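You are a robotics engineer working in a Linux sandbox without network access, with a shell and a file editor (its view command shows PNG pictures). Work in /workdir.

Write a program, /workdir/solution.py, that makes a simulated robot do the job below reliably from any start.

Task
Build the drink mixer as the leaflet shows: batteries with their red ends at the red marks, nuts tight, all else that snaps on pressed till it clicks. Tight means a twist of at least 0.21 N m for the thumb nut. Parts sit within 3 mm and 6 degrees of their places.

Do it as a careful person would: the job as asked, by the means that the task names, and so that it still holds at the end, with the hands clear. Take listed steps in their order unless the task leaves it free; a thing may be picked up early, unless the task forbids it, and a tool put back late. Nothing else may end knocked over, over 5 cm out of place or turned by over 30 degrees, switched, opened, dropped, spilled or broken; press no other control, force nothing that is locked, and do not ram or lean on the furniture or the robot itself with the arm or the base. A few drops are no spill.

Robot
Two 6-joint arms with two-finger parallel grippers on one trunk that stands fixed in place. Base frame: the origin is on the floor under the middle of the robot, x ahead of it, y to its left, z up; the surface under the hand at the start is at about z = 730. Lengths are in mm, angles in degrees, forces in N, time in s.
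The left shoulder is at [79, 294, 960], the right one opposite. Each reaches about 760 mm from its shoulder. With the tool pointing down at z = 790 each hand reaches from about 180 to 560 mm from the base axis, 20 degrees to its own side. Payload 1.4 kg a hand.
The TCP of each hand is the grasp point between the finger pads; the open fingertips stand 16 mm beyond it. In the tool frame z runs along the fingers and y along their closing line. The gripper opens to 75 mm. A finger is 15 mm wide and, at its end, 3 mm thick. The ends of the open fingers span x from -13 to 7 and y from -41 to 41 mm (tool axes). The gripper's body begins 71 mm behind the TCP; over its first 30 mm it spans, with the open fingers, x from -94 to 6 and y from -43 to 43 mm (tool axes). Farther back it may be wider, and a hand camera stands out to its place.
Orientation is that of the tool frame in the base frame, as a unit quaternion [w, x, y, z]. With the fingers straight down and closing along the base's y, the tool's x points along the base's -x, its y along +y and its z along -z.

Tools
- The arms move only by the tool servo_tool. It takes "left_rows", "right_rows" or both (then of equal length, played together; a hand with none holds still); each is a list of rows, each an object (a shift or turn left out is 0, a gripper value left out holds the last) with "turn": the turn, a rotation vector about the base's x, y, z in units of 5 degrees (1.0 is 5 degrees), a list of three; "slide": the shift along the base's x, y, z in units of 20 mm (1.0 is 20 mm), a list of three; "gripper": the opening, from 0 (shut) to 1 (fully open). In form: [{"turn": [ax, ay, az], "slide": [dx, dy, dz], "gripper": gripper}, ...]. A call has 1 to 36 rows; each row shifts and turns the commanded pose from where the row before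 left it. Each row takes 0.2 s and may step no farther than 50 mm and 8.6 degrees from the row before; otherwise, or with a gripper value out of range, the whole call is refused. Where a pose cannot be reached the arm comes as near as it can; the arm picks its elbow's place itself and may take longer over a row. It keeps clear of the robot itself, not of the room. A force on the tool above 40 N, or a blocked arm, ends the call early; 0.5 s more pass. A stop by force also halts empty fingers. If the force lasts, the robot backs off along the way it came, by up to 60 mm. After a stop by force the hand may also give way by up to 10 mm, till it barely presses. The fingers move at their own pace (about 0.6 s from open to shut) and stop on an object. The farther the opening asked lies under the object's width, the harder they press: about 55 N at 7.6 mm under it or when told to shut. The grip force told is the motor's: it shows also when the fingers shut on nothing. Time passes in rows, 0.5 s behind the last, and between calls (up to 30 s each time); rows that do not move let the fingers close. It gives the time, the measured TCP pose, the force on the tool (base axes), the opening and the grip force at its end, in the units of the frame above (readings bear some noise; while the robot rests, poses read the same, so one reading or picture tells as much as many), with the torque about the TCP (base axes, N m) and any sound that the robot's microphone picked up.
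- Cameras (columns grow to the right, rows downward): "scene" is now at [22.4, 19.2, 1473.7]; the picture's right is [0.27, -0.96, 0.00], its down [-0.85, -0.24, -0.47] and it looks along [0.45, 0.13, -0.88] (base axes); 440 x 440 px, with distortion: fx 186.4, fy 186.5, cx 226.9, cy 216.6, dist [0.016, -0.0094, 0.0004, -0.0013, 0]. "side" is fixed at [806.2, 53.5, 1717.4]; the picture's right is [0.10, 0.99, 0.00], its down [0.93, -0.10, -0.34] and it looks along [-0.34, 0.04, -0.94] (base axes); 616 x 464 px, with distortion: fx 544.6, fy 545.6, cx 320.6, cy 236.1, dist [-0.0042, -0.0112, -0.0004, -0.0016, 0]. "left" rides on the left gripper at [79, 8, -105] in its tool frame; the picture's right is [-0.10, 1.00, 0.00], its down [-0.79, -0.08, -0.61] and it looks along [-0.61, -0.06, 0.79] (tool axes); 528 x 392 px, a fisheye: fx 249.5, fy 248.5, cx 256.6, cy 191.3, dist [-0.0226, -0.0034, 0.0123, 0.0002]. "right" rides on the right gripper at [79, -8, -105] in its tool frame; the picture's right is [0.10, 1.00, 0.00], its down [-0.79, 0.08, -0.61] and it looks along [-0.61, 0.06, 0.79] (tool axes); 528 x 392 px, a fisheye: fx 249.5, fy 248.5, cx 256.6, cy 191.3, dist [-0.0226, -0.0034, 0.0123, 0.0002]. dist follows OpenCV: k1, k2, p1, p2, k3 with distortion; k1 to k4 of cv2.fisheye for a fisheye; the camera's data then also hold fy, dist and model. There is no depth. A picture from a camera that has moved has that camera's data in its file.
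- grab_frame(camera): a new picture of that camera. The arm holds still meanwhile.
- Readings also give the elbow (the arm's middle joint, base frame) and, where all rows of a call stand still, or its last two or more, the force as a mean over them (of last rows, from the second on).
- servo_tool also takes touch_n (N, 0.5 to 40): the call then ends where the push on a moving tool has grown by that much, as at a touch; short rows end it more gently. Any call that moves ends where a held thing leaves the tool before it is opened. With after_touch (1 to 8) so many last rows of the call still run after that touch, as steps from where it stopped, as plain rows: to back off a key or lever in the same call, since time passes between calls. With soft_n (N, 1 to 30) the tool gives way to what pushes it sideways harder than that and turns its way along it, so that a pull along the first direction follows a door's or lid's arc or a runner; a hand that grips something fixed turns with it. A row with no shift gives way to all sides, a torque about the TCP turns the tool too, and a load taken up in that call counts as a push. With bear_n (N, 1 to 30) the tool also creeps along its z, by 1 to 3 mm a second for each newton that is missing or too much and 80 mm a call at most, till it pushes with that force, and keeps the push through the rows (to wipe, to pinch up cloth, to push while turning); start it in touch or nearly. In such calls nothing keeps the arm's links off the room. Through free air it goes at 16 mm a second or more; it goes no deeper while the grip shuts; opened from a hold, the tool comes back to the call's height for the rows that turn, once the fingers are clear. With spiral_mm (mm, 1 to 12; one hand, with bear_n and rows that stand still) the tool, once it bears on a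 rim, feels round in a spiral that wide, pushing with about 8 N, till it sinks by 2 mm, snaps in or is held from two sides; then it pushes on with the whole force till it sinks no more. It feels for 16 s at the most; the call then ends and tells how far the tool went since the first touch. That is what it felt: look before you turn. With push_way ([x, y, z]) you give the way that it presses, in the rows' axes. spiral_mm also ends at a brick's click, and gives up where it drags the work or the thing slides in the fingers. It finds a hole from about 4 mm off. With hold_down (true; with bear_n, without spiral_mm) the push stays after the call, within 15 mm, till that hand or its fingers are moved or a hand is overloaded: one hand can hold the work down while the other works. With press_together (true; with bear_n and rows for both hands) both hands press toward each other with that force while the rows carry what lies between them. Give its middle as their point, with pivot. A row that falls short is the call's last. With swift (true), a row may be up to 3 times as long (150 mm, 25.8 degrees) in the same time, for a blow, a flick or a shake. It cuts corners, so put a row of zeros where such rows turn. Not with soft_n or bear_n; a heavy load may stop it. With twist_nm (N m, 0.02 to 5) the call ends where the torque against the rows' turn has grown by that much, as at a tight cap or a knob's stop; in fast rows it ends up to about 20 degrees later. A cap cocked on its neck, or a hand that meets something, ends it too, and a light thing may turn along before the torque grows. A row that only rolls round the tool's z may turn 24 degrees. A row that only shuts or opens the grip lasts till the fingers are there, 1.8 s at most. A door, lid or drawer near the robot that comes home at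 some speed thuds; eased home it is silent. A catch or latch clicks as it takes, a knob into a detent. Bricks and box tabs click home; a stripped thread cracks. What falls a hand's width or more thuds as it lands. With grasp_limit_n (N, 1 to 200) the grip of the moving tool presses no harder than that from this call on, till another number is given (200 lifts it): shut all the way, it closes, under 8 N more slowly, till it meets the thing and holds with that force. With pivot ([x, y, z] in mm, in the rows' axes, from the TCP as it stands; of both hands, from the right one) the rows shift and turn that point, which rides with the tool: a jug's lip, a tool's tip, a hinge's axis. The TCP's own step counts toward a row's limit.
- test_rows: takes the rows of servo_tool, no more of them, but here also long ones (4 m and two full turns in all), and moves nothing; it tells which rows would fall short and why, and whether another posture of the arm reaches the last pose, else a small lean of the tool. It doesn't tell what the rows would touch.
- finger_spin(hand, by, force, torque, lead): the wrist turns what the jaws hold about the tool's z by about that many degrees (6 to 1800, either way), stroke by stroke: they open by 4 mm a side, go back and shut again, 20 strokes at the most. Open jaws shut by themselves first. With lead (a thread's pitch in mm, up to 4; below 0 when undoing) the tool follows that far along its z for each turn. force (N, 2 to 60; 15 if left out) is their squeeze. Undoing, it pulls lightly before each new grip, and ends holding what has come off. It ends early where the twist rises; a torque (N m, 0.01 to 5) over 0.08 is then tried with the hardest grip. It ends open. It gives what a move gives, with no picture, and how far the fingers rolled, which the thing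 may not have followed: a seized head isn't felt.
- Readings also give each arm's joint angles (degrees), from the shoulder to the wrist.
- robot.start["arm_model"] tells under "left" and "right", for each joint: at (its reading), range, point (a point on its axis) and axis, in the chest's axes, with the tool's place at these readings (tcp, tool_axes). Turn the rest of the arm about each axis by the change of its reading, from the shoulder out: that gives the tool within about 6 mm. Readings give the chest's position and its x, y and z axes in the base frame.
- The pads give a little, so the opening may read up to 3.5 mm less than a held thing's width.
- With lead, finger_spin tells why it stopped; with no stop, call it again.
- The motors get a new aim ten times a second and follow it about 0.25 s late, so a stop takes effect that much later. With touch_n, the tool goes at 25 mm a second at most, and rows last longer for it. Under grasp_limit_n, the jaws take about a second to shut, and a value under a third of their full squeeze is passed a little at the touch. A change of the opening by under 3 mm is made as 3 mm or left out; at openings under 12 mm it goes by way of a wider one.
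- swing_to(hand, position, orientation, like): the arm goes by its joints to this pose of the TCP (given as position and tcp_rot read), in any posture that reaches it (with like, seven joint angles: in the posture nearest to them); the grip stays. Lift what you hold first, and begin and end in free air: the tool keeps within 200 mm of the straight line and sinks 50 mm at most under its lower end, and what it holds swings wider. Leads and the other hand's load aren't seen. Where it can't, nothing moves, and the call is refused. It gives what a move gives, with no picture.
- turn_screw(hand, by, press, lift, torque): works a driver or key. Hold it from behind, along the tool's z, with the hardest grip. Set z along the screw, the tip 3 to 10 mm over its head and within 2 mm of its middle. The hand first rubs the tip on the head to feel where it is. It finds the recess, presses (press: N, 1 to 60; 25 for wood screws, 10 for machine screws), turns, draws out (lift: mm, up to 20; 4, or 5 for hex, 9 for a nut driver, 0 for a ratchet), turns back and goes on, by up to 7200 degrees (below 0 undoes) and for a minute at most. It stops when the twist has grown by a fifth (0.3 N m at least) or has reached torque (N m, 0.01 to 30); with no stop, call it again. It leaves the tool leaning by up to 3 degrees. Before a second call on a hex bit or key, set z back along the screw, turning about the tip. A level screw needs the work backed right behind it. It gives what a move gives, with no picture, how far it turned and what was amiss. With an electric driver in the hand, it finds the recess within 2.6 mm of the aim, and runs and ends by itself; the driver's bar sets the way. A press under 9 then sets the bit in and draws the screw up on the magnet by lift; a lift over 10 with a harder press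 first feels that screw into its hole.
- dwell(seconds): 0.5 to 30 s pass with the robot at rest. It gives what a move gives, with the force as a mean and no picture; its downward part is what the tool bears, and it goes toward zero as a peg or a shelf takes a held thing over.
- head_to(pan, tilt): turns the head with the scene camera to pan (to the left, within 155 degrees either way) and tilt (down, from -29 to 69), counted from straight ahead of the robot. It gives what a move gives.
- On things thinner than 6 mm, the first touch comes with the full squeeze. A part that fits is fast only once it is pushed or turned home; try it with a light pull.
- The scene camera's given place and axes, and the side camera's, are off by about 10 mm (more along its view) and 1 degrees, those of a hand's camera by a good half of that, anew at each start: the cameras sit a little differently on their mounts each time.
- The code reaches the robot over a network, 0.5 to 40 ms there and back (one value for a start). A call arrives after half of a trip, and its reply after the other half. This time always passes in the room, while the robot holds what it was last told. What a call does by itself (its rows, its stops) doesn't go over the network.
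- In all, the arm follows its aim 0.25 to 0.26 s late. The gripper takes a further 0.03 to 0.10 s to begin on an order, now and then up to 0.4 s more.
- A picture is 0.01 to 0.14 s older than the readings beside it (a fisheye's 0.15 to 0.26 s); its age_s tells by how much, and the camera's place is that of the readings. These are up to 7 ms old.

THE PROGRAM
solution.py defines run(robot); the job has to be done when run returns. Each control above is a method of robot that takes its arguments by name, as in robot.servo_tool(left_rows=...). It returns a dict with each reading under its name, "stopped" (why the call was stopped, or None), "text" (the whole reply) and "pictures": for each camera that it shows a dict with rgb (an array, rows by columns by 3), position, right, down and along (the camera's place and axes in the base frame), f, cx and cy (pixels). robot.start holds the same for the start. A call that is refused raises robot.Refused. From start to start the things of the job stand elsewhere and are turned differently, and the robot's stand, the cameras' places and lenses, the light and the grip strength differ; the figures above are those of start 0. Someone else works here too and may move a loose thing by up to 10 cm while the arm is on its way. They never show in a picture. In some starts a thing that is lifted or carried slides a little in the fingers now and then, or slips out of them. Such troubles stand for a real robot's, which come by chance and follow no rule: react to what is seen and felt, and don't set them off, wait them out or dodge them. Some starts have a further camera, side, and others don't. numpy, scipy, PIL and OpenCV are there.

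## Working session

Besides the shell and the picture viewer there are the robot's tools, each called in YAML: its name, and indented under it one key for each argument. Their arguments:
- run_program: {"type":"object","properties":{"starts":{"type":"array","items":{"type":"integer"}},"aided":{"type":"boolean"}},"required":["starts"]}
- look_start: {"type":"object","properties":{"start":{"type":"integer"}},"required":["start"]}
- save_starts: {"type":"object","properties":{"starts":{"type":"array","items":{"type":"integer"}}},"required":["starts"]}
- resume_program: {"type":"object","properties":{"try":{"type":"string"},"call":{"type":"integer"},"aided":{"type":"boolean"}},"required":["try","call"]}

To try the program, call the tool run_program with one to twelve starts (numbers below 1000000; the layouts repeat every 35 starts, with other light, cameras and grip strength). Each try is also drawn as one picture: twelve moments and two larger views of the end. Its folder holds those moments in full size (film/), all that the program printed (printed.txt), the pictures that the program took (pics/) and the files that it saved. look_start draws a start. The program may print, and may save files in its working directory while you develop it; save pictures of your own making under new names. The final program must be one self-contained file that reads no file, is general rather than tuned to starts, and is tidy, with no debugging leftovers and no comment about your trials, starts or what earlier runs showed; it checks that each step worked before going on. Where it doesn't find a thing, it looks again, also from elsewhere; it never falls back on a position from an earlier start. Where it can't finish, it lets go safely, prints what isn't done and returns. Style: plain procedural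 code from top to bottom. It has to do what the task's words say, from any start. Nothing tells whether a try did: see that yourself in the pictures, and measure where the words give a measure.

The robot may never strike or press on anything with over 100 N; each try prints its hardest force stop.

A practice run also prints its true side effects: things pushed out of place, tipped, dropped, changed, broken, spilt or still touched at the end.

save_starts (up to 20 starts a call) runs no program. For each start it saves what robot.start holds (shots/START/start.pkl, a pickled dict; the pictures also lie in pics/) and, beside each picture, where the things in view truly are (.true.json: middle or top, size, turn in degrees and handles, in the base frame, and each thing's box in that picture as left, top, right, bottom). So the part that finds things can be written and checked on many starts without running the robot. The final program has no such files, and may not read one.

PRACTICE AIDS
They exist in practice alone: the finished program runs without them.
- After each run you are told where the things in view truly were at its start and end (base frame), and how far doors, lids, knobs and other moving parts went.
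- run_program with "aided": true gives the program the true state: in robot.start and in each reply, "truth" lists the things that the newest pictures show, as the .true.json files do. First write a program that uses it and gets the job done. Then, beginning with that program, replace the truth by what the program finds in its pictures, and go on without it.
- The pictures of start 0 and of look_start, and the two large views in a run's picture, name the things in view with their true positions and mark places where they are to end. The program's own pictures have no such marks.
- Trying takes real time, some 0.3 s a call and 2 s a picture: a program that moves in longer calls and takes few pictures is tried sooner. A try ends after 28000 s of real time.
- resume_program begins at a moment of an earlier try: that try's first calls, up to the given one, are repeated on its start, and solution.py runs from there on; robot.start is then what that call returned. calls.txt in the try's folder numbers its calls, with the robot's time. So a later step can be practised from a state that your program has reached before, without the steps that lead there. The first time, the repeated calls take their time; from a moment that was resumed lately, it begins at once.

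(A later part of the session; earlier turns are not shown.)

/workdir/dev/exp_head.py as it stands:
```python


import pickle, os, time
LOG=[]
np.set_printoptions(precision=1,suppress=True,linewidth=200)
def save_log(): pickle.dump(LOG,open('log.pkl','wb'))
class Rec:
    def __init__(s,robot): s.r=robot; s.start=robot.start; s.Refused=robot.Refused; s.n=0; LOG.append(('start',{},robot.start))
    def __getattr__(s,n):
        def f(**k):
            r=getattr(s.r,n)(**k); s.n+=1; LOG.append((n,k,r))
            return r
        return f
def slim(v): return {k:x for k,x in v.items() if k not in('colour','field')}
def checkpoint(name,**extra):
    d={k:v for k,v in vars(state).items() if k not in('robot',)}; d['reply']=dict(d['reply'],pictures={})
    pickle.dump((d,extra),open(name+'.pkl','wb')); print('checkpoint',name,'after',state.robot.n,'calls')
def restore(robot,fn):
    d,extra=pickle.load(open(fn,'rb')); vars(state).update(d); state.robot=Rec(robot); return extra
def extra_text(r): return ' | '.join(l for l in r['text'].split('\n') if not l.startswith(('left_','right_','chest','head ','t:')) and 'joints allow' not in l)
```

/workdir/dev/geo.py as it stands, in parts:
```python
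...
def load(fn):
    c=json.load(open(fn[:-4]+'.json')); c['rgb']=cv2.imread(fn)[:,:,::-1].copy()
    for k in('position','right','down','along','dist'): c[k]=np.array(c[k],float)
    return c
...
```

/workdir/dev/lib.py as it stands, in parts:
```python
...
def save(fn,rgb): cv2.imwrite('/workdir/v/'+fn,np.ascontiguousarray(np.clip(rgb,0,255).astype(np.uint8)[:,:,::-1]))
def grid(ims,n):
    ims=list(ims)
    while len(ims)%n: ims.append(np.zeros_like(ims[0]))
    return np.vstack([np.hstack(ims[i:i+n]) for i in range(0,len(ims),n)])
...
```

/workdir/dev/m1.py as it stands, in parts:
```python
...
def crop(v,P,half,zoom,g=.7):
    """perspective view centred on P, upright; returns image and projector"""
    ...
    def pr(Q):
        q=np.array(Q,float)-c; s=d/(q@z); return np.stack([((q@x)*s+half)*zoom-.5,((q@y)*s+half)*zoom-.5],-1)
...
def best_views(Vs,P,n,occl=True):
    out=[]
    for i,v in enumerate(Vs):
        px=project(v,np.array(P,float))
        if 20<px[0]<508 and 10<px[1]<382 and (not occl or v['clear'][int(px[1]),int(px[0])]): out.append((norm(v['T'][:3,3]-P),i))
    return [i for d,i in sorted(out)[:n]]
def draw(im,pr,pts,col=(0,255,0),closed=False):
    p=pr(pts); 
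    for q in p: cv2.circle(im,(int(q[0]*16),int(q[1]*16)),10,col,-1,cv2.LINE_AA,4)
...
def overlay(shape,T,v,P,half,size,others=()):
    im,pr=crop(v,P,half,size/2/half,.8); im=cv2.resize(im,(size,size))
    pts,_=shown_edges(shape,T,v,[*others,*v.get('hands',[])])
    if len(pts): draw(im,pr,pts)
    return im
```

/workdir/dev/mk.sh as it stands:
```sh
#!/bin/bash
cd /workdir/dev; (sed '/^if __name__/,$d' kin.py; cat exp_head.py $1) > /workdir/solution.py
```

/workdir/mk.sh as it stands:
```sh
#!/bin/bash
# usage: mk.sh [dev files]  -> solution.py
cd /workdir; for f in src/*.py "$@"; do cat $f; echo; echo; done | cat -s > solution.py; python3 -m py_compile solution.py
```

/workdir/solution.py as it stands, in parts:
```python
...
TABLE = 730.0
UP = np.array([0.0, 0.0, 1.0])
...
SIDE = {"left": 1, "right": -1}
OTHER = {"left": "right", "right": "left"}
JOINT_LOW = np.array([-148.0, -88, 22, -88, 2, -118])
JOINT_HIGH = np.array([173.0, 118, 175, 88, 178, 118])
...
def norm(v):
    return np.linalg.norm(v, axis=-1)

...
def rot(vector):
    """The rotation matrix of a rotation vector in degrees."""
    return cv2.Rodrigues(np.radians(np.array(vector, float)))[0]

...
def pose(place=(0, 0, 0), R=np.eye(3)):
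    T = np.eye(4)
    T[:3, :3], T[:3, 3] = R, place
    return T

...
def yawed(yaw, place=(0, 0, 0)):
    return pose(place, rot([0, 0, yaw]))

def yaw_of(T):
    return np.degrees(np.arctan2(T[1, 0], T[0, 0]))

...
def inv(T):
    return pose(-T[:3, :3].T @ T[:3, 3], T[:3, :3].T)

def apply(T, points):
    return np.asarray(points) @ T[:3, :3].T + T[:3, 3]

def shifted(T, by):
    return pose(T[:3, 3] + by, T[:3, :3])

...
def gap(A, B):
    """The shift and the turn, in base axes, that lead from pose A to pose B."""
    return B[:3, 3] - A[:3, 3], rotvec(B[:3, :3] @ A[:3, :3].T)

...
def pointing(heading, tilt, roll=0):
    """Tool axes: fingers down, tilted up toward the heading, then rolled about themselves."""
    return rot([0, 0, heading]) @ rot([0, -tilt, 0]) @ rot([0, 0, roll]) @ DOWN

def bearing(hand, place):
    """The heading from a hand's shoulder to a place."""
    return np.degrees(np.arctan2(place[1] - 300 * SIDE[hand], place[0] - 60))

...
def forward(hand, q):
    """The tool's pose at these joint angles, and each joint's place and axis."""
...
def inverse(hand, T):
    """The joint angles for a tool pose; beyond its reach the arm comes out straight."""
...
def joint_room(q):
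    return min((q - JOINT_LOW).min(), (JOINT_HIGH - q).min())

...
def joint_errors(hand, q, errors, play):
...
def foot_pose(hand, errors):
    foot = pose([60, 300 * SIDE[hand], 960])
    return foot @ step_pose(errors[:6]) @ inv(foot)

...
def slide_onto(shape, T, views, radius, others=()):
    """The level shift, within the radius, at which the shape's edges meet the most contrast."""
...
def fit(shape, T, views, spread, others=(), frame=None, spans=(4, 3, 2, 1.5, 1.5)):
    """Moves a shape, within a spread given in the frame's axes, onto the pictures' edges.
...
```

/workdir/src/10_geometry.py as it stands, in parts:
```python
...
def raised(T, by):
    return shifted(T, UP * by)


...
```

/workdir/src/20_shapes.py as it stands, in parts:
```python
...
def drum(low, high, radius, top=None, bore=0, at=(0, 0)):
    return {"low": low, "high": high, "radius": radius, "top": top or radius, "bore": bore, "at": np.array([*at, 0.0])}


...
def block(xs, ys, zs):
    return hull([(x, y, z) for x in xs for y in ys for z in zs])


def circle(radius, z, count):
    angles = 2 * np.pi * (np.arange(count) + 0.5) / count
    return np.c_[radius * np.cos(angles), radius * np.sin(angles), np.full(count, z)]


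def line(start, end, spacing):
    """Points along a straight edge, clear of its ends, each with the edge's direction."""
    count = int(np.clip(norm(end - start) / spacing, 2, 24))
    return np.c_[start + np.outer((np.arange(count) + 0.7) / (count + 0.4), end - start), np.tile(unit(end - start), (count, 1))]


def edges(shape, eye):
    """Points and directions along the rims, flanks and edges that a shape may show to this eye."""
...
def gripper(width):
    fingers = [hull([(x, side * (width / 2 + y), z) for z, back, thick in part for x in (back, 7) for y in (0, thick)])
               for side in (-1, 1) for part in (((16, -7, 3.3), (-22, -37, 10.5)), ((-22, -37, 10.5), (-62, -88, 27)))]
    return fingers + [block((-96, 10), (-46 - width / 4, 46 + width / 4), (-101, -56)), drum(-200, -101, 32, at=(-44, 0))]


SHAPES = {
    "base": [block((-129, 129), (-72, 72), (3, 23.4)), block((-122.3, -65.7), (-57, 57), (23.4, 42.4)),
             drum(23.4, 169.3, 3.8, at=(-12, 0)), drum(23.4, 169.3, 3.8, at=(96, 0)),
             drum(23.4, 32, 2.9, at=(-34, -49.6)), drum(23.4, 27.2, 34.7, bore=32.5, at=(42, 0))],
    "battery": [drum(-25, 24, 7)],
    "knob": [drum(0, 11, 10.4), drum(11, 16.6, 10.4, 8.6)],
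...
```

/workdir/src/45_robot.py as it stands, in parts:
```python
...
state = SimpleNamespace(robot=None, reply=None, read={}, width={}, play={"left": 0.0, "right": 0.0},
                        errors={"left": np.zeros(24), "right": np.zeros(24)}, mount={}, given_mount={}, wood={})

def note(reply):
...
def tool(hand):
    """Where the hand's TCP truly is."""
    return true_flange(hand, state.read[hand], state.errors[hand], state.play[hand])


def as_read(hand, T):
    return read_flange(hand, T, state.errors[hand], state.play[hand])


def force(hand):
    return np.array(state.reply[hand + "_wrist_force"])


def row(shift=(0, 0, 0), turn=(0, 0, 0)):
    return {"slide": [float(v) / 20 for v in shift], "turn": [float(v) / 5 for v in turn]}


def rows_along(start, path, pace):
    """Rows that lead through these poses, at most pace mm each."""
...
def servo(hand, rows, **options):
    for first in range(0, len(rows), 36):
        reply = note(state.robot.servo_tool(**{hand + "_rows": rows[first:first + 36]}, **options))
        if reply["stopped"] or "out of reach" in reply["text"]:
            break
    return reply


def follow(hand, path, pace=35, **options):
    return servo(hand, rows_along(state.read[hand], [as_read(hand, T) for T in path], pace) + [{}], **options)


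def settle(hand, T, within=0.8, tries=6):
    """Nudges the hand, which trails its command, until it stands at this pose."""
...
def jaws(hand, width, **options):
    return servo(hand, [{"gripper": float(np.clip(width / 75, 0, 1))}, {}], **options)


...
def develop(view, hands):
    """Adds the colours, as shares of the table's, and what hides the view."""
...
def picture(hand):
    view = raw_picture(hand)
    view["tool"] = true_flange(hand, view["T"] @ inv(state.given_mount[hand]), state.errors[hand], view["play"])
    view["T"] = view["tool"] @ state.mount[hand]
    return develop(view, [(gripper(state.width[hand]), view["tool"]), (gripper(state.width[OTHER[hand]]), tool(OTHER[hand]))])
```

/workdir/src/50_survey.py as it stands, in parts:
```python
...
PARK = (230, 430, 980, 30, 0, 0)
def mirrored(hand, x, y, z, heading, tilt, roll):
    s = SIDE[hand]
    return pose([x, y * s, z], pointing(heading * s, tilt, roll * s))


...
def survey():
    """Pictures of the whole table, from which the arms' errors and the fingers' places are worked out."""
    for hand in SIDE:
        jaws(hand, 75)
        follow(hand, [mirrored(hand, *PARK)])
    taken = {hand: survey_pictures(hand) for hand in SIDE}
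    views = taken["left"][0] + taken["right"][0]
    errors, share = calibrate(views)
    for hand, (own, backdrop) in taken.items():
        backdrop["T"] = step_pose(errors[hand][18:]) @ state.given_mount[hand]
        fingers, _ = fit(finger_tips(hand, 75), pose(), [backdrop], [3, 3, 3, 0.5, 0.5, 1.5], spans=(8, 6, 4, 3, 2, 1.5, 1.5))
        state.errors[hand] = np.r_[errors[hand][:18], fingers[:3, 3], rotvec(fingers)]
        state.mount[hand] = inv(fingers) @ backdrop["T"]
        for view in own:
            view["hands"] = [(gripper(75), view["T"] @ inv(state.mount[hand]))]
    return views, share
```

```bash
cd /workdir; df -h /workdir | tail -1
cat >> src/20_shapes.py <<'EOF'


def surface(shape, spacing):
    """Points all over a shape's skin."""
    points = []
    for piece in shape:
        if "planes" in piece:
            for a, b, c in piece["corners"][ConvexHull(piece["corners"]).simplices]:
                count = math.ceil(max(norm(b - a), norm(c - a), norm(c - b)) / spacing)
                i, j = np.triu_indices(count + 1)
                points.append(a + (np.outer(i, b - a) + np.outer(count - j, c - a)) / count)
            continue
        outline = np.array([(0, piece["low"]), (piece["radius"], piece["low"]), (piece["top"], piece["high"]), (0, piece["high"])])
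        for start, end in zip(outline, outline[1:]):
            for radius, z in np.linspace(start, end, math.ceil(norm(end - start) / spacing) + 1):
                points.append(circle(radius, z, math.ceil(6.3 * radius / spacing) + 1) + piece["at"])
    points = np.vstack(points)
    return points[np.unique(np.round(points / (0.7 * spacing)), axis=0, return_index=True)[1]]
EOF
cat > src/60_paths.py <<'EOF'
# ---------------------------------------------------------------- keeping clear
# The room is a map of heights. Each margin has its own copy, widened and raised by that much.

CELL, MAP_CORNER, MAP_SIZE = 2.0, np.array([-40.0, -800.0]), (520, 800)
MARGINS = (0, 2, 4, 7, 10, 15, 22)
FINGER = np.vstack([surface(gripper(0)[2:3], 4), surface(gripper(0)[3:4], 9)])
HAND_BODY = surface(gripper(75)[4:] + [block((58, 104), (-28, 28), (-130, -86)), block((-20, 80), (-8, 8), (-145, -115))], 14)
BALL = surface([drum(-20, 20, 36)], 22)
SKINS = {kind: surface(shape, 1.5) for kind, shape in SHAPES.items()}
LOADS = {kind: surface(shape, 7) for kind, shape in SHAPES.items() if kind != "base"}


def cells(points):
    index = ((points[..., :2] - MAP_CORNER) / CELL).astype(int)
    return index[..., 0].clip(0, MAP_SIZE[0] - 1), index[..., 1].clip(0, MAP_SIZE[1] - 1)


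def disc(radius):
    steps = np.arange(-int(radius), int(radius) + 1)
    return (np.hypot(steps[:, None], steps) <= radius + 0.01).astype(np.uint8)


def robot_heights():
    x, y = MAP_CORNER[:, None, None] + CELL * np.indices(MAP_SIZE)
    return np.maximum(860 * ((x < 162) & (np.abs(y) < 420)), 1030 * (np.hypot(x - 60, np.abs(y) - 300) < 55)).astype(np.float32)


def room(*without):
    """The height maps of all that stands about, save these things."""
    heights = state.clutter.copy()
    for thing in state.things:
        if not any(thing is other for other in without):
            points = apply(thing["T"], SKINS[thing["kind"]])
            np.maximum.at(heights, cells(points), points[:, 2].astype(np.float32))
    return np.array([cv2.dilate(heights, disc(margin / CELL)) + 0.7 * margin for margin in MARGINS])


def joints(hand, T):
    """The true joint angles for a true pose."""
    return inverse(hand, inv(state.foot[hand]) @ T)


def joint_slack(hand, q):
    """How many degrees the joints have left; the elbow is kept from going straight."""
    return min(joint_room(q - state.offsets[hand]), q[2] - state.offsets[hand][2] - 27)


def arm(hand, q):
    """The tool's pose and points along the middle of the arm, from the elbow to the fingers."""
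    T, places, _ = forward(hand, q)
    hand_points = apply(T, [(-44, 0, -120), (-60, 0, -75), (-10, 30, -75), (-10, -30, -75), (-10, 0, -20), (80, 0, -105)])
    spine = np.vstack([np.linspace(places[2], places[3], 6), places[4], apply(T, [-44, 0, -205]), hand_points])
    return state.foot[hand] @ T, apply(state.foot[hand], spine)


def margin_of(maps, points):
    i, j = cells(points)
    passed = (points[:, 2] > maps[:, i, j]).all(1)
    return MARGINS[passed.sum() - 1] if passed[0] else -1


def clearance(hand, q, width, maps, load=None, other=None):
    """How far the arm, and the points of its load, keep from the room and from the other arm's spine."""
    T, spine = arm(hand, q)
    finger = FINGER + [0, width / 2, 0]
    near = apply(T, np.vstack([finger, finger * [1, -1, 1]] + ([] if load is None else [load])))
    far = np.vstack([apply(T, HAND_BODY), (spine[3:8, None] + BALL).reshape(-1, 3)])
    room_left = min(margin_of(maps, np.vstack([near, far])), far[:, 2].min() - TABLE, 4 * (near[:, 2].min() - TABLE))
    return room_left if other is None else min(room_left, norm(spine[:, None] - other).min() - 95)


def spine_of(hand):
    return arm(hand, joints(hand, tool(hand)))[1]


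def swing(hand, first, last):
    """Joint angles on the straight way between two postures, about 15 mm of the hand's travel apart."""
    return np.linspace(first, last, math.ceil(norm((last - first) * [9, 8, 7, 4, 3, 2]) / 15) + 2)


def route(hand, goal, maps, width, load):
    """Postures that lead to the goal well clear of everything, or None."""
    start, other = tool(hand), spine_of(OTHER[hand])
    ends = [joints(hand, start), joints(hand, goal)]
    limits = JOINT_LOW + state.offsets[hand] + [3, 3, 10, 3, 3, 3], JOINT_HIGH + state.offsets[hand] - 3
    tight = [(T[:3, 3], clearance(hand, q, width, maps, load, other)) for T, q in zip((start, goal), ends)]
    homes = [pose([x, y * SIDE[hand], z], pointing(0, tilt)) for x, y, z, tilt in
             ((300, 300, 1010, 0), (380, 150, 1050, 25), (420, 300, 1080, 35), (380, 450, 1040, 20))]
    for T in (start, goal):
        back = -rot([0, 0, bearing(hand, T[:3, 3])])[:, 0]
        steps = [UP * up + back * inward for up, inward in ((50, 0), (110, 0), (110, 70), (190, 30), (190, 130), (20, 90), (280, 110))]
        homes += [shifted(T, step) for step in steps + [-70 * T[:3, 2]]]
    stops = ends + [joints(hand, T).clip(*limits) for T in homes]
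    lengths = np.array([[len(swing(hand, a, b)) + 3.0 for b in stops] for a in stops])
    for margin in (22, 15, 10, 4):
        costs, checked = lengths.copy(), set()
        while True:
            total, before = sparse.csgraph.dijkstra(costs, indices=1, return_predecessors=True)
            if total[0] > 1e5:
                break
            chain = [0]
            while chain[-1] != 1:
                chain.append(before[chain[-1]])
            for a, b in zip(chain, chain[1:]):
                if (a, b) not in checked and not all(
                        clearance(hand, q, width, maps, load, other) >=
                        min([margin] + [max(0, norm(arm(hand, q)[0][:3, 3] - at) - 25) / 4 + least - 3 for at, least in tight])
                        for q in swing(hand, stops[a], stops[b])):
                    costs[a, b] = costs[b, a] = 1e6
                    break
                checked.add((a, b))
            else:
                return [stops[k] for k in chain]
    return None


class Trouble(Exception):
    """A step did not go as it should."""


def travel(hand, goal, load=None, maps=None):
    """Takes the hand through free air to the goal."""
    for _ in range(3):
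        stops = route(hand, goal, room() if maps is None else maps, state.width[hand], load)
        if stops is None:
            raise Trouble("no clear way")
        rows, last = [], state.read[hand]
        for first, then in zip(stops, stops[1:]):
            path = [as_read(hand, arm(hand, q)[0]) for q in swing(hand, first, then)[::-2][::-1]]
            rows += rows_along(last, path, 40) + [{}]
            last = path[-1]
        reply = servo(hand, rows)
        if reply["stopped"]:
            raise Trouble("stopped on the way")
        if norm(gap(tool(hand), goal)[0]) < 15:
            return
    raise Trouble("fell short")
EOF
python3 - <<'EOF'
import re
s=open('/workdir/src/45_robot.py').read()
s=s.replace("mount={}, given_mount={}, wood={})","mount={}, given_mount={}, wood={},\n                        foot={}, offsets={}, things=[], clutter=None)")
open('/workdir/src/45_robot.py','w').write(s)
s=open('/workdir/src/50_survey.py').read()
s=s.replace("        for view in own:\n","        state.foot[hand] = foot_pose(hand, errors[hand])\n        state.offsets[hand] = joint_errors(hand, np.array([0, 60, 70, 30, 90, 0]), errors[hand], 0)\n        for view in own:\n")
open('/workdir/src/50_survey.py','w').write(s)
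EOF
cat >> dev/exp_head.py <<'EOF'
def thaw(views):
    for h in SIDE:
        state.foot[h]=foot_pose(h,state.errors[h]); state.offsets[h]=joint_errors(h,np.array([0,60,70,30,90,0]),state.errors[h],0)
    return [develop(v,v['hands']) for v in views]
EOF
cat > /tmp/a.py <<'EOF'
exec(open('/workdir/dev/m1.py').read()); exec(open('/workdir/dev/exp_head.py').read())
class R: start=None; Refused=None
views=thaw(restore(R,'runs/008_start2/survey.pkl')['views'])
print(len(FINGER),len(HAND_BODY),len(BALL))
lie=lambda y:pose([0,0,7],rot([0,0,y])@rot([0,90,0]))
L=[('base',[496,-7,730],-85.5),('dish',[565,276,730],0),('beaker',[555,180,730],0),('bridge',[263,-165,730],-169),('sleeve',[428,-341,738],0),('sleeve',[478,-341,738],0),('ring',[334,81,730],0),('ring',[382,-48,730],0),('whisk',[395,-189,730],0),('nut',[312,-352,730],0),('nut',[559,-196,730],0),('cover',[419,296,730],-92),('knob',[326,-64,730],0),('cap',[347,-267,730],0),('motor',[435,-252,730],0)]
L=[(k,yawed(y,p)) for k,p,y in L]+[('battery',pose([x,y,730])@lie(a)) for x,y,a in((244,229,-125),(212,36,17),(270,-30,20),(294,143,-132))]
things=[]; t=time.time(); ims=[]
for k,T in L:
    vs=[views[i] for i in best_views(views,T[:3,3],10)]
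    T=slide_onto(SHAPES[k],T,vs,10); T,m=fit(SHAPES[k],T,vs,[3,3,1,.2,.2,3] if k!='battery' else [1,3,3,3,.3,.1]); print(k,T[:3,3],round(yaw_of(T),1),round(m,2)); things.append(dict(kind=k,T=T))
    if k=='battery': ims+=[overlay(SHAPES[k],T,v,T[:3,3],35,250) for v in vs[:2]]
print(time.time()-t); save('a.png',grid(ims,4)); pickle.dump(things,open('dev/things2.pkl','wb'))
state.things=things; state.clutter=robot_heights(); t=time.time(); maps=room(); print(time.time()-t)
for g in(pose([244,229,790],pointing(-30,0)),pose([500,60,800],pointing(-85,0))):
    t=time.time(); r=route('left',g,maps,30,None); print(time.time()-t,[arm('left',q)[0][:3,3] for q in r])
EOF
python3 /tmp/a.py
```

```text
/dev/vda        252G  2.8G   79G   4% /
624 804 52
base [494.5  -1.5 729.7] -84.8 0.49
dish [560.9 284.4 728.9] -0.0 0.46
beaker [551.2 188.1 730. ] 0.0 0.43
bridge [ 266.1 -161.9  729.8] -168.4 0.68
sleeve [ 432.2 -335.6  738.5] -0.0 0.66
sleeve [ 482.1 -334.5  738.4] -0.0 0.59
ring [332.3  85.5 730.7] 0.0 0.74
ring [381.2 -43.2 730.6] -0.0 0.76
whisk [ 397.7 -183.4  729.8] 0.0 0.61
nut [ 316.2 -348.5  730.5] 0.0 0.61
nut [ 561.1 -189.2  730.1] 0.0 0.64
cover [414.6 301.8 729.3] -91.6 0.6
knob [327.5 -60.6 729.7] -0.0 0.56
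cap [ 349.9 -263.1  730.2] -0.0 0.54
motor [ 438.1 -247.8  729.9] -0.0 0.56
battery [239.5 231.9 736.6] -125.0 0.51
battery [211.2  37.9 737. ] -162.6 0.55
battery [270.  -26.2 737.3] -159.7 0.62
battery [292.  147.9 737.2] -131.8 0.57
2.0495002269744873
0.044318199157714844
0.07243752479553223 [array([219.7, 430.3, 982.5]), array([244., 229., 790.])]Traceback (most recent call last):
  File "/tmp/a.py", line 16, in <module>
    t=time.time(); r=route('left',g,maps,30,None); print(time.time()-t,[arm('left',q)[0][:3,3] for q in r])
                                                                                                        ^
TypeError: 'NoneType' object is not iterable
```

View /workdir/v/a.png

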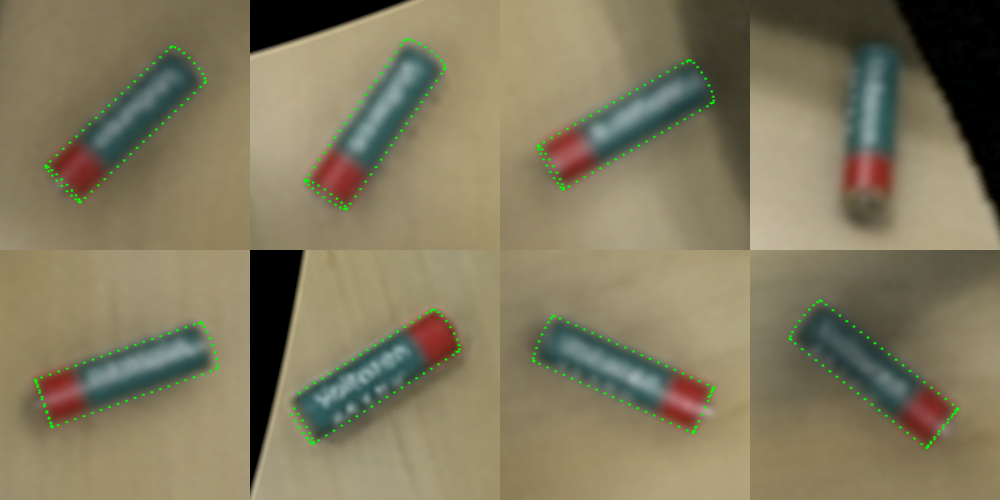

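```bash
cd /workdir; cat dev/geo.py | head -20; cat > /tmp/a.py <<'EOF'
exec(open('/workdir/dev/lib.py').read())
import glob
def truth(i):
    d={}
    for f in sorted(glob.glob(f'/workdir/shots/{i}/pics/*.true.json')):
        for t in json.load(open(f))['things']: d[(t['name'],tuple(t['centre']))]=t
    return list(d.values())
def ok(h,T): q=inverse(h,T); return min(joint_room(q),q[2]-29)>2
def bridge(B):
    out=[]
    for t in (0,15,30,45):
        if any(ok(h,B@pose([42+dx,0,182],pointing(hd,t))) for h in SIDE for hd in(0,180) for dx in(-40,0,40)): return t
    return None
def batt(B,Y):
    for lean in(0,10,20,30,40,50):
        if any(ok(h,B@pose([-100,Y,42],rot([s*lean,0,0])@pointing(hd,t))) for h in SIDE for s in(-1,1) for hd,t in((0,22),(0,35),(0,45),(180,-20),(180,-30))): return lean
def post(B,X,z):
    for t in range(0,70,5):
        p=apply(B,[X,0,z])
        if any(ok(h,pose(p,pointing(bearing(h,p)+d,t))) for h in SIDE for d in(0,-30,30,-60,60)): return t
for i in range(35):
    b=[t for t in truth(i) if t['name']=='mixer base'][0]; B=yawed(b['yaw'],[*b['centre'][:2],730])
    need=[d for d in range(0,200,10) if bridge(shifted(B,[-d,0,0])) is not None][0]
    need2=[d for d in range(0,200,10) if all(batt(shifted(B,[-d,0,0]),Y)==0 for Y in(-42,42))][0]
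    print(i,b['centre'][:2],b['yaw'],'bridge',bridge(B),need,'batt',[batt(B,Y) for Y in(-42,-14,14,42)],need2,'nut',post(B,-12,185),post(B,96,185),'sleeve',post(B,-12,225),post(B,96,225),'whisk',post(B,42,258))
EOF
python3 /tmp/a.py
```

```text
import numpy as np, cv2, json, pickle, glob
from scipy.spatial.transform import Rotation as Rot
def project(c,P):
    P=np.asarray(P,float); d=P-np.asarray(c['position'])
    x=d@np.asarray(c['right']); y=d@np.asarray(c['down']); z=d@np.asarray(c['along'])
    k=c['dist']
    if c['model']=='fisheye':
        r=np.hypot(x,y)+1e-12; t=np.arctan2(r,z); t2=t*t
        s=t*(1+t2*(k[0]+t2*(k[1]+t2*(k[2]+t2*k[3]))))/r
        u,v=x*s,y*s
    else:
        z=np.maximum(z,1e-6);x=x/z;y=y/z;r2=np.minimum(x*x+y*y,3.5);s=1+r2*(k[0]+r2*(k[1]+r2*k[4]))
        u=x*s+2*k[2]*x*y+k[3]*(r2+2*x*x); v=y*s+k[2]*(r2+2*y*y)+2*k[3]*x*y
    return np.stack([c['f']*u+c['cx'],c['fy']*v+c['cy']],-1)
def rays(c,uv):
    uv=np.asarray(uv,float); u=(uv[...,0]-c['cx'])/c['f']; v=(uv[...,1]-c['cy'])/c['fy']; k=c['dist']
    if c['model']=='fisheye':
        r=np.hypot(u,v)+1e-12; t=r.copy()
        for _ in range(8):
            t2=t*t; t=r/(1+t2*(k[0]+t2*(k[1]+t2*(k[2]+t2*k[3]))))
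0 [625.0, 100.0] 92.0 bridge None 60 batt [30, 30, 20, 10] 110 nut 40 30 sleeve 40 35 whisk 40
1 [507.0, -32.0] -91.0 bridge 0 0 batt [0, 0, 0, 0] 0 nut 20 10 sleeve 25 15 whisk 25
2 [496.0, -7.0] -86.0 bridge 0 0 batt [0, 0, 0, 0] 0 nut 20 10 sleeve 25 15 whisk 25
3 [513.0, -65.0] 94.0 bridge 30 0 batt [0, 0, 0, 0] 0 nut 15 20 sleeve 20 25 whisk 30
4 [590.0, 28.0] -90.0 bridge None 40 batt [0, 0, 10, 10] 40 nut 35 35 sleeve 40 35 whisk 45
5 [595.0, 35.0] -96.0 bridge None 20 batt [0, 10, 20, 20] 70 nut 35 30 sleeve 40 35 whisk 45
6 [555.0, -115.0] -92.0 bridge 30 0 batt [0, 0, 10, 20] 40 nut 25 15 sleeve 25 20 whisk 25
7 [485.0, 46.0] 88.0 bridge 0 0 batt [0, 0, 0, 0] 0 nut 15 0 sleeve 20 10 whisk 20
8 [506.0, 96.0] -100.0 bridge 0 0 batt [0, 0, 0, 0] 0 nut 10 20 sleeve 15 25 whisk 25
9 [480.0, -105.0] -82.0 bridge 0 0 batt [0, 0, 0, 0] 0 nut 5 0 sleeve 10 10 whisk 15
10 [556.0, 62.0] -81.0 bridge 45 0 batt [0, 0, 0, 0] 0 nut 25 30 sleeve 30 35 whisk 40
11 [520.0, 15.0] -85.0 bridge 45 0 batt [0, 0, 0, 0] 0 nut 25 20 sleeve 25 25 whisk 30
12 [501.0, 24.0] -91.0 bridge 0 0 batt [0, 0, 0, 0] 0 nut 20 15 sleeve 25 20 whisk 30
13 [583.0, 20.0] -91.0 bridge None 30 batt [0, 0, 10, 10] 40 nut 35 30 sleeve 40 35 whisk 45
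14 [531.0, -69.0] -92.0 bridge 0 0 batt [0, 0, 0, 10] 10 nut 20 10 sleeve 25 15 whisk 25
15 [457.0, 71.0] -91.0 bridge 0 0 batt [0, 0, 0, 0] 0 nut 0 10 sleeve 10 15 whisk 20
16 [610.0, -74.0] -85.0 bridge None 70 batt [0, 0, 10, 20] 50 nut 35 30 sleeve 40 35 whisk 40
17 [510.0, -83.0] -87.0 bridge 0 0 batt [0, 0, 0, 0] 0 nut 15 5 sleeve 20 15 whisk 20
18 [481.0, 26.0] -89.0 bridge 0 0 batt [0, 0, 0, 0] 0 nut 15 10 sleeve 20 15 whisk 25
19 [536.0, 107.0] 80.0 bridge None 10 batt [0, 0, 0, 0] 0 nut 20 15 sleeve 25 20 whisk 25
20 [527.0, 182.0] -93.0 bridge 0 0 batt [0, 0, 0, 0] 0 nut 10 15 sleeve 15 20 whisk 20
21 [490.0, 28.0] -90.0 bridge 0 0 batt [0, 0, 0, 0] 0 nut 15 10 sleeve 20 15 whisk 25
22 [465.0, 139.0] 179.0 bridge 0 0 batt [None, None, None, None] 150 nut 0 0 sleeve 10 0 whisk 5
23 [540.0, 178.0] -90.0 bridge 30 0 batt [0, 0, 0, 0] 0 nut 15 20 sleeve 20 25 whisk 25
24 [500.0, -84.0] -97.0 bridge 0 0 batt [0, 0, 0, 0] 0 nut 15 0 sleeve 20 10 whisk 15
25 [503.0, 47.0] -97.0 bridge 30 0 batt [0, 0, 0, 0] 0 nut 15 15 sleeve 20 20 whisk 30
26 [525.0, -84.0] -89.0 bridge 0 0 batt [0, 0, 0, 0] 0 nut 20 10 sleeve 25 15 whisk 25
27 [540.0, 240.0] -50.0 bridge 15 0 batt [0, 0, 0, 0] 0 nut 5 30 sleeve 15 30 whisk 25
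28 [540.0, 28.0] -90.0 bridge 45 0 batt [0, 0, 0, 0] 0 nut 25 25 sleeve 30 25 whisk 35
29 [536.0, 69.0] -89.0 bridge 45 0 batt [0, 0, 0, 0] 0 nut 20 25 sleeve 25 30 whisk 35
30 [501.0, -70.0] -91.0 bridge 0 0 batt [0, 0, 0, 0] 0 nut 15 0 sleeve 20 10 whisk 20
31 [540.0, 78.0] -90.0 bridge 45 0 batt [0, 0, 0, 0] 0 nut 20 30 sleeve 25 30 whisk 35
32 [510.0, -64.0] -101.0 bridge 0 0 batt [0, 0, 0, 10] 20 nut 20 0 sleeve 25 10 whisk 20
33 [530.0, 133.0] -94.0 bridge 30 0 batt [0, 0, 0, 0] 0 nut 15 25 sleeve 20 25 whisk 25
34 [490.0, -72.0] -90.0 bridge 0 0 batt [0, 0, 0, 0] 0 nut 15 0 sleeve 20 10 whisk 15
```

```bash
cd /workdir; cat >> dev/exp_head.py <<'EOF'
def thing(kind,n=0): return [t for t in state.things if t['kind']==kind][n]
def say(tag,hand,ref=None):
    T=tool(hand); r=state.reply
    print(state.robot.n,tag,(T[:3,3] if ref is None else apply(inv(ref),T[:3,3])),'F',force(hand),'w',state.width[hand],'g',r[hand+'_finger_force'],extra_text(r)[:260])
EOF
cat > dev/e5.py <<'EOF'
def run(robot):
    views=thaw(restore(robot,'/workdir/runs/008_start2/survey.pkl')['views']); note(robot.start)
    state.things=pickle.load(open('/workdir/dev/things2.pkl','rb')); state.clutter=robot_heights(); B=thing('base')['T']; shots=[]
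    try:
        # pictures of the right gripper
        follow('right',[pose([330,-100,960],pointing(20,0))]); jaws('right',60)
        for hd,t in ((20,0),(65,0),(110,0),(150,0),(-25,0),(-70,0),(110,45),(110,80),(20,60),(150,60)):
            T=pose([330,-100,930],pointing(hd,t))
            if joint_slack('right',joints('right',T))<2: print('skip',hd,t); continue
            follow('right',[T]*2)
            for p,hd2,t2 in(([330,80,1010],-90,35),([400,60,1060],-100,15)):
                follow('left',[pose(p,pointing(hd2,t2))]*2); v=picture('left'); v['other']=tool('right'); shots.append(slim(v))
        pickle.dump(shots,open('grip.pkl','wb'))
        follow('left',[mirrored('left',*PARK)]); follow('right',[pose([330,-150,1000],pointing(20,0))])
        h='right'; jaws(h,0)
        for t in (10,30,45):
            G=B@pose([42,0,48],pointing(90,t))
            print('tilt',t,joint_slack(h,joints(h,G)),joint_slack(h,joints(h,raised(G,130))))
            follow(h,[raised(G,130)]); settle(h,raised(G,130))
            for z in (100,70,35,0):
                follow(h,[raised(G,z)],10); settle(h,raised(G,z),1.2,3)
            say('down',h,B)
            for w in (40,50,55,60,65,70,75):
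                jaws(h,w); say('open %d'%w,h,B)
                if state.width[h]<w-3: break
            jaws(h,0); follow(h,[raised(G,130)],15)
        jaws(h,25); G=B@pose([96,0,60],pointing(110,40))
        P=shifted(G,-70*G[:3,2]); travel(h,P); follow(h,[G],10); settle(h,G); jaws(h,0); say('post',h,B)
        for k in range(8): servo(h,[row([-5,0,0])]*2+[{}]); say('pull',h,B)
        jaws(h,30); follow(h,[shifted(tool(h),-70*G[:3,2])])
    finally: save_log()
EOF
./mk.sh dev/exp_head.py dev/e5.py
```

```text
(no output)
```

resume_program:
  try: "008_start2"
  call: 54

```text
start 2: the program ran to its end; ended at 253 s after 140 calls; force stops 1, the hardest at 40 N; side effects: none; picture: runs/009_start2/film.png
truly, at the start (base frame, mm): mixer base middle [496.0, -7.0, 815.0], turned -86.0 degrees; drip dish middle [569.0, 269.0, 736.0], turned 79.0 degrees; steel beaker middle [557.0, 173.0, 775.0], turned -90.0 degrees; motor bridge middle [263.0, -169.0, 736.0], turned -170.0 degrees; post sleeve middle [425.0, -347.0, 795.0], turned -90.0 degrees; buffer ring middle [336.0, 77.0, 734.0], turned 124.0 degrees; post sleeve middle [475.0, -347.0, 795.0], turned -90.0 degrees; buffer ring middle [382.0, -53.0, 734.0], turned 85.0 degrees; whisk middle [394.0, -194.0, 786.0], turned -14.0 degrees; mixer battery middle [247.0, 225.0, 737.0], turned -126.0 degrees; mixer battery middle [214.0, 32.0, 737.0], turned 16.0 degrees; mixer battery middle [271.0, -33.0, 737.0], turned 19.0 degrees; mixer battery middle [297.0, 139.0, 737.0], turned -133.0 degrees; thumb nut middle [309.0, -357.0, 737.0], turned -34.0 degrees; thumb nut middle [558.0, -204.0, 737.0], turned -5.0 degrees; battery cover middle [424.0, 290.0, 740.0], turned -93.0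 degrees
truly, at the end (base frame, mm): mixer base middle [470.0, 7.0, 816.0], turned -99.0 degrees; drip dish middle [569.0, 269.0, 736.0], turned 79.0 degrees; steel beaker middle [557.0, 173.0, 775.0], turned -90.0 degrees; motor bridge middle [263.0, -169.0, 736.0], turned -170.0 degrees; post sleeve middle [425.0, -347.0, 795.0], turned -90.0 degrees; buffer ring middle [336.0, 77.0, 734.0], turned 124.0 degrees; post sleeve middle [475.0, -347.0, 795.0], turned -90.0 degrees; buffer ring middle [377.0, -52.0, 734.0], turned 82.0 degrees; whisk middle [461.0, -197.0, 743.0], turned -81.0 degrees; mixer battery middle [247.0, 225.0, 737.0], turned -126.0 degrees; mixer battery middle [214.0, 32.0, 737.0], turned 16.0 degrees; mixer battery middle [271.0, -33.0, 737.0], turned 19.0 degrees; mixer battery middle [297.0, 139.0, 737.0], turned -133.0 degrees; thumb nut middle [309.0, -357.0, 737.0], turned -34.0 degrees; thumb nut middle [558.0, -204.0, 737.0], turned -5.0 degrees; battery cover middle [424.0, 290.0, 740.0], turned -93.0 degrees
skip 110 80
skip 150 60
tilt 10 19.999308258097464 -13.187913344255536
68 down [42.   0.4 46.9] F [-1.2 -0.9 -0.8] w 0.0 g 37.3 
69 open 40 [41.9  0.5 47. ] F [0.4 1.3 0. ] w 40.0 g 0.0 
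70 open 50 [41.8  0.3 46.7] F [1.9 0.9 0.7] w 49.0 g 0.0 
71 open 55 [41.8  0.3 46.7] F [2.4 1.6 0.3] w 49.0 g 0.1 
tilt 30 58.578734121451234 43.53588383123391
93 down [41.9 -0.2 47. ] F [-1.5  0.   0.8] w 0.0 g 38.6 
94 open 40 [42.2 -0.3 46.6] F [-1.7 -0.7 -0.5] w 40.0 g 0.1 
95 open 50 [42.4 -0.2 46.7] F [-1.2 -1.6  1.5] w 49.0 g 0.0 
96 open 55 [42.5 -0.4 46.8] F [-0.2 -1.1  1.8] w 49.0 g 0.0 
tilt 45 65.78450256553064 65.87958712588461
115 down [42.5 -0.1 47.2] F [-0.7 -1.1  0.5] w 0.0 g 38.9 
116 open 40 [42.7  0.2 47.1] F [-0.1  0.5  0.4] w 40.0 g 0.0 
117 open 50 [42.7  0.2 47.1] F [-0.2  0.6  1.4] w 48.9 g 0.1 
118 open 55 [42.7  0.2 47.1] F [-1.3 -0.9  0. ] w 48.9 g 0.1 
130 post [93.3 21.2 81.2] F [-3.3 -3.5  4.8] w 7.4 g 51.2 stops so far: 1
131 pull [93.1 18.8 80. ] F [-0.2 -2.9  3.1] w 7.4 g 50.9 stops so far: 1
132 pull [93.3 16.  78.4] F [ 3.8 -1.  -0.2] w 7.4 g 50.5 stops so far: 1
133 pull [91.5  5.8 77.7] F [ 1.9 -1.  -0.2] w 7.4 g 51.5 stops so far: 1
134 pull [88.8 -3.  77.8] F [ 5.7 -0.1 -0.1] w 7.4 g 51.4 stops so far: 1
135 pull [ 85.5 -13.8  77.5] F [4.8 0.6 0.4] w 7.4 g 51.0 stops so far: 1
136 pull [ 81.3 -25.6  77.5] F [4.7 2.1 0.2] w 7.5 g 51.0 stops so far: 1
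137 pull [ 77.4 -35.3  77.3] F [ 5.7  3.2 -0.3] w 7.5 g 50.9 stops so far: 1
138 pull [ 76.2 -43.6  76.8] F [ 5.8  3.2 -0.1] w 7.7 g 50.8 stops so far: 1
```

View /workdir/runs/009_start2/film.png

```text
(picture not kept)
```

```bash
cd /workdir; cat > /tmp/a.py <<'EOF'
exec(open('/workdir/dev/m1.py').read()); exec(open('/workdir/dev/exp_head.py').read())
L=pickle.load(open('runs/009_start2/log.pkl','rb'))
for i,(n,k,r) in enumerate(L):
    if 'right_position' in r and (i>118 and i<131 or extra_text(r)): print(i,n,len(k.get('right_rows',[])),r['right_position'],r['right_wrist_force'],r['right_gripper_width'],extra_text(r)[:200])
EOF
python3 /tmp/a.py | head -30
```

```text
6 servo_tool 0 [332.5, -112.0, 931.0] [0.7, 0.0, 0.2] 60.1 left hand out of reach, approached as far as the arm can: row 3 (row 3: joint 4 at its end (1 is at the shoulder); short by 22.0 mm and 5.0 degrees)
8 servo_tool 8 [331.7, -113.8, 929.1] [1.8, 1.2, 1.3] 60.1 right hand out of reach, approached as far as the arm can: row 2 (row 2: the arm would meet the other arm; short by 1.0 mm and 5.0 degrees)
11 servo_tool 0 [331.5, -113.8, 928.9] [0.6, -0.4, 0.6] 60.1 left hand out of reach, approached as far as the arm can: row 3 (row 3: joint 4 at its end (1 is at the shoulder); short by 20.0 mm and 5.0 degrees)
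13 servo_tool 13 [331.2, -113.6, 929.0] [-1.5, -0.6, -0.3] 60.1 right hand out of reach, approached as far as the arm can: row 1 (row 1: the arm would meet the other arm; short by 1.0 mm and 6.0 degrees)
16 servo_tool 0 [331.3, -113.6, 929.0] [-1.1, -1.1, -1.4] 60.1 left hand out of reach, approached as far as the arm can: row 3 (row 3: joint 4 at its end (1 is at the shoulder); short by 22.0 mm and 5.0 degrees)
18 servo_tool 17 [331.8, -115.0, 929.2] [1.9, 0.4, 0.1] 60.1 right hand out of reach, approached as far as the arm can: row 2 (row 2: the arm would meet the other arm; short by 1.0 mm and 8.0 degrees)
21 servo_tool 0 [331.3, -114.6, 929.1] [-3.0, -2.2, -0.6] 60.1 left hand out of reach, approached as far as the arm can: row 3 (row 3: the arm would meet the other arm; short by 30.0 mm and 7.0 degrees)
26 servo_tool 0 [329.9, -109.7, 926.6] [1.4, 0.8, 0.3] 60.1 left hand out of reach, approached as far as the arm can: row 3 (row 3: joint 4 at its end (1 is at the shoulder); short by 19.0 mm and 5.0 degrees)
31 servo_tool 0 [330.3, -113.4, 926.8] [0.8, 0.0, 0.4] 60.1 left hand out of reach, approached as far as the arm can: row 3 (row 3: joint 4 at its end (1 is at the shoulder); short by 21.0 mm and 5.0 degrees)
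36 servo_tool 0 [329.6, -109.0, 928.0] [-1.5, 0.1, -0.4] 60.1 left hand out of reach, approached as far as the arm can: row 3 (row 3: joint 4 at its end (1 is at the shoulder); short by 21.0 mm and 5.0 degrees)
41 servo_tool 0 [334.9, -113.0, 924.8] [0.0, -0.9, -0.1] 60.1 left hand out of reach, approached as far as the arm can: row 3 (row 3: joint 4 at its end (1 is at the shoulder); short by 21.0 mm and 5.0 degrees)
47 servo_tool 3 [490.8, -64.5, 900.3] [1.2, 1.2, -0.8] 0.0 right hand out of reach, approached as far as the arm can: row 1 (row 1: joint 4 at its end (1 is at the shoulder); short by 9.0 mm and 0.0 degrees)
48 servo_tool 3 [492.5, -63.2, 904.2] [0.8, 0.9, -0.8] 0.0 right hand out of reach, approached as far as the arm can: row 1 (row 1: joint 4 at its end (1 is at the shoulder); short by 6.0 mm and 0.0 degrees)
49 servo_tool 3 [494.6, -61.7, 906.2] [-1.9, -1.7, 0.0] 0.0 right hand out of reach, approached as far as the arm can: row 1 (row 1: joint 4 at its end (1 is at the shoulder); short by 4.0 mm and 0.0 degrees)
50 servo_tool 2 [495.7, -60.2, 908.8] [-2.8, -1.5, 1.4] 0.0 right hand out of reach, approached as far as the arm can: row 1 (row 1: joint 4 at its end (1 is at the shoulder); short by 8.0 mm and 1.0 degrees)
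51 servo_tool 2 [495.4, -60.5, 906.1] [-1.4, -0.1, 0.2] 0.0 right hand out of reach, approached as far as the arm can: row 1 (row 1: joint 4 at its end (1 is at the shoulder); short by 5.0 mm and 1.0 degrees)
52 servo_tool 2 [495.4, -60.4, 906.4] [0.1, -0.3, -0.4] 0.0 right hand out of reach, approached as far as the arm can: row 1 (row 1: joint 4 at its end (1 is at the shoulder); short by 6.0 mm and 1.0 degrees)
56 servo_tool 2 [498.6, -57.1, 874.6] [1.6, 1.4, 0.5] 0.0 right hand out of reach, approached as far as the arm can: row 1 (row 1: the arm can't take that pose from this posture; short by 5.0 mm and 0.0 degrees)
119 servo_tool 2 [501.4, -56.8, 774.8] [-0.5, 0.2, 0.5] 0.0 
120 servo_tool 10 [499.7, -56.2, 899.8] [1.6, 1.2, -1.4] 0.0 
121 servo_tool 2 [499.6, -56.0, 900.0] [0.9, 0.1, -1.4] 25.0 
122 servo_tool 19 [466.4, -127.8, 845.2] [-0.4, -0.3, 0.3] 25.0 
123 servo_tool 9 [514.5, -111.5, 807.0] [-8.7, -5.2, 8.7] 25.0 
124 servo_tool 4 [526.8, -109.0, 808.0] [-6.3, -3.9, 12.1] 24.8 
125 servo_tool 5 [534.8, -107.5, 808.3] [-5.5, -5.3, 15.7] 24.6 
126 servo_tool 5 [534.7, -107.0, 806.0] [-13.8, -12.0, 22.3] 24.4 
127 servo_tool 5 [532.9, -106.5, 800.3] [-7.9, -12.0, 24.6] 24.2 
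128 servo_tool 5 [540.1, -107.9, 810.1] [-5.5, -2.9, 6.3] 25.0 stops so far: 1 | stopped in row 5 (right hand): the arm was blocked (hand on something outside); the commanded pose is now the measured one
129 servo_tool 6 [527.6, -108.9, 808.0] [-5.7, -4.1, 8.5] 24.7 stops so far: 1
130 servo_tool 2 [525.8, -104.5, 806.8] [-3.3, -3.5, 4.8] 7.4 stops so far: 1
```

```bash
cd /workdir
cat > /tmp/a.py <<'EOF'
exec(open('/workdir/dev/m1.py').read()); exec(open('/workdir/dev/exp_head.py').read())
S=pickle.load(open('runs/009_start2/grip.pkl','rb')); ims=[]
cam=[block((58, 104), (-28, 28), (-130, -86)), block((-20, 80), (-8, 8), (-145, -115))]
for i in (1,7,9,11,13,15):
    v=S[i]; T=v['other']; im,pr=crop(v,apply(T,[-10,0,-90]),170,1.75,.55)
    for p in gripper(60)+cam:
        if 'corners' in p:
            c=pr(apply(T,p['corners']))
            for k in range(8):
                for b in(1,2,4):
                    if not k&b: cv2.line(im,tuple((c[k]*16).astype(int)),tuple((c[k+b]*16).astype(int)),(0,255,0),1,cv2.LINE_AA,4)
        else: draw(im,pr,apply(T,edges([p],apply(inv(T),v['T'][:3,3]))[:,:3]))
    ims.append(im)
save('a.png',grid(ims,3))
EOF
python3 /tmp/a.py
```

```text
(no output)
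```

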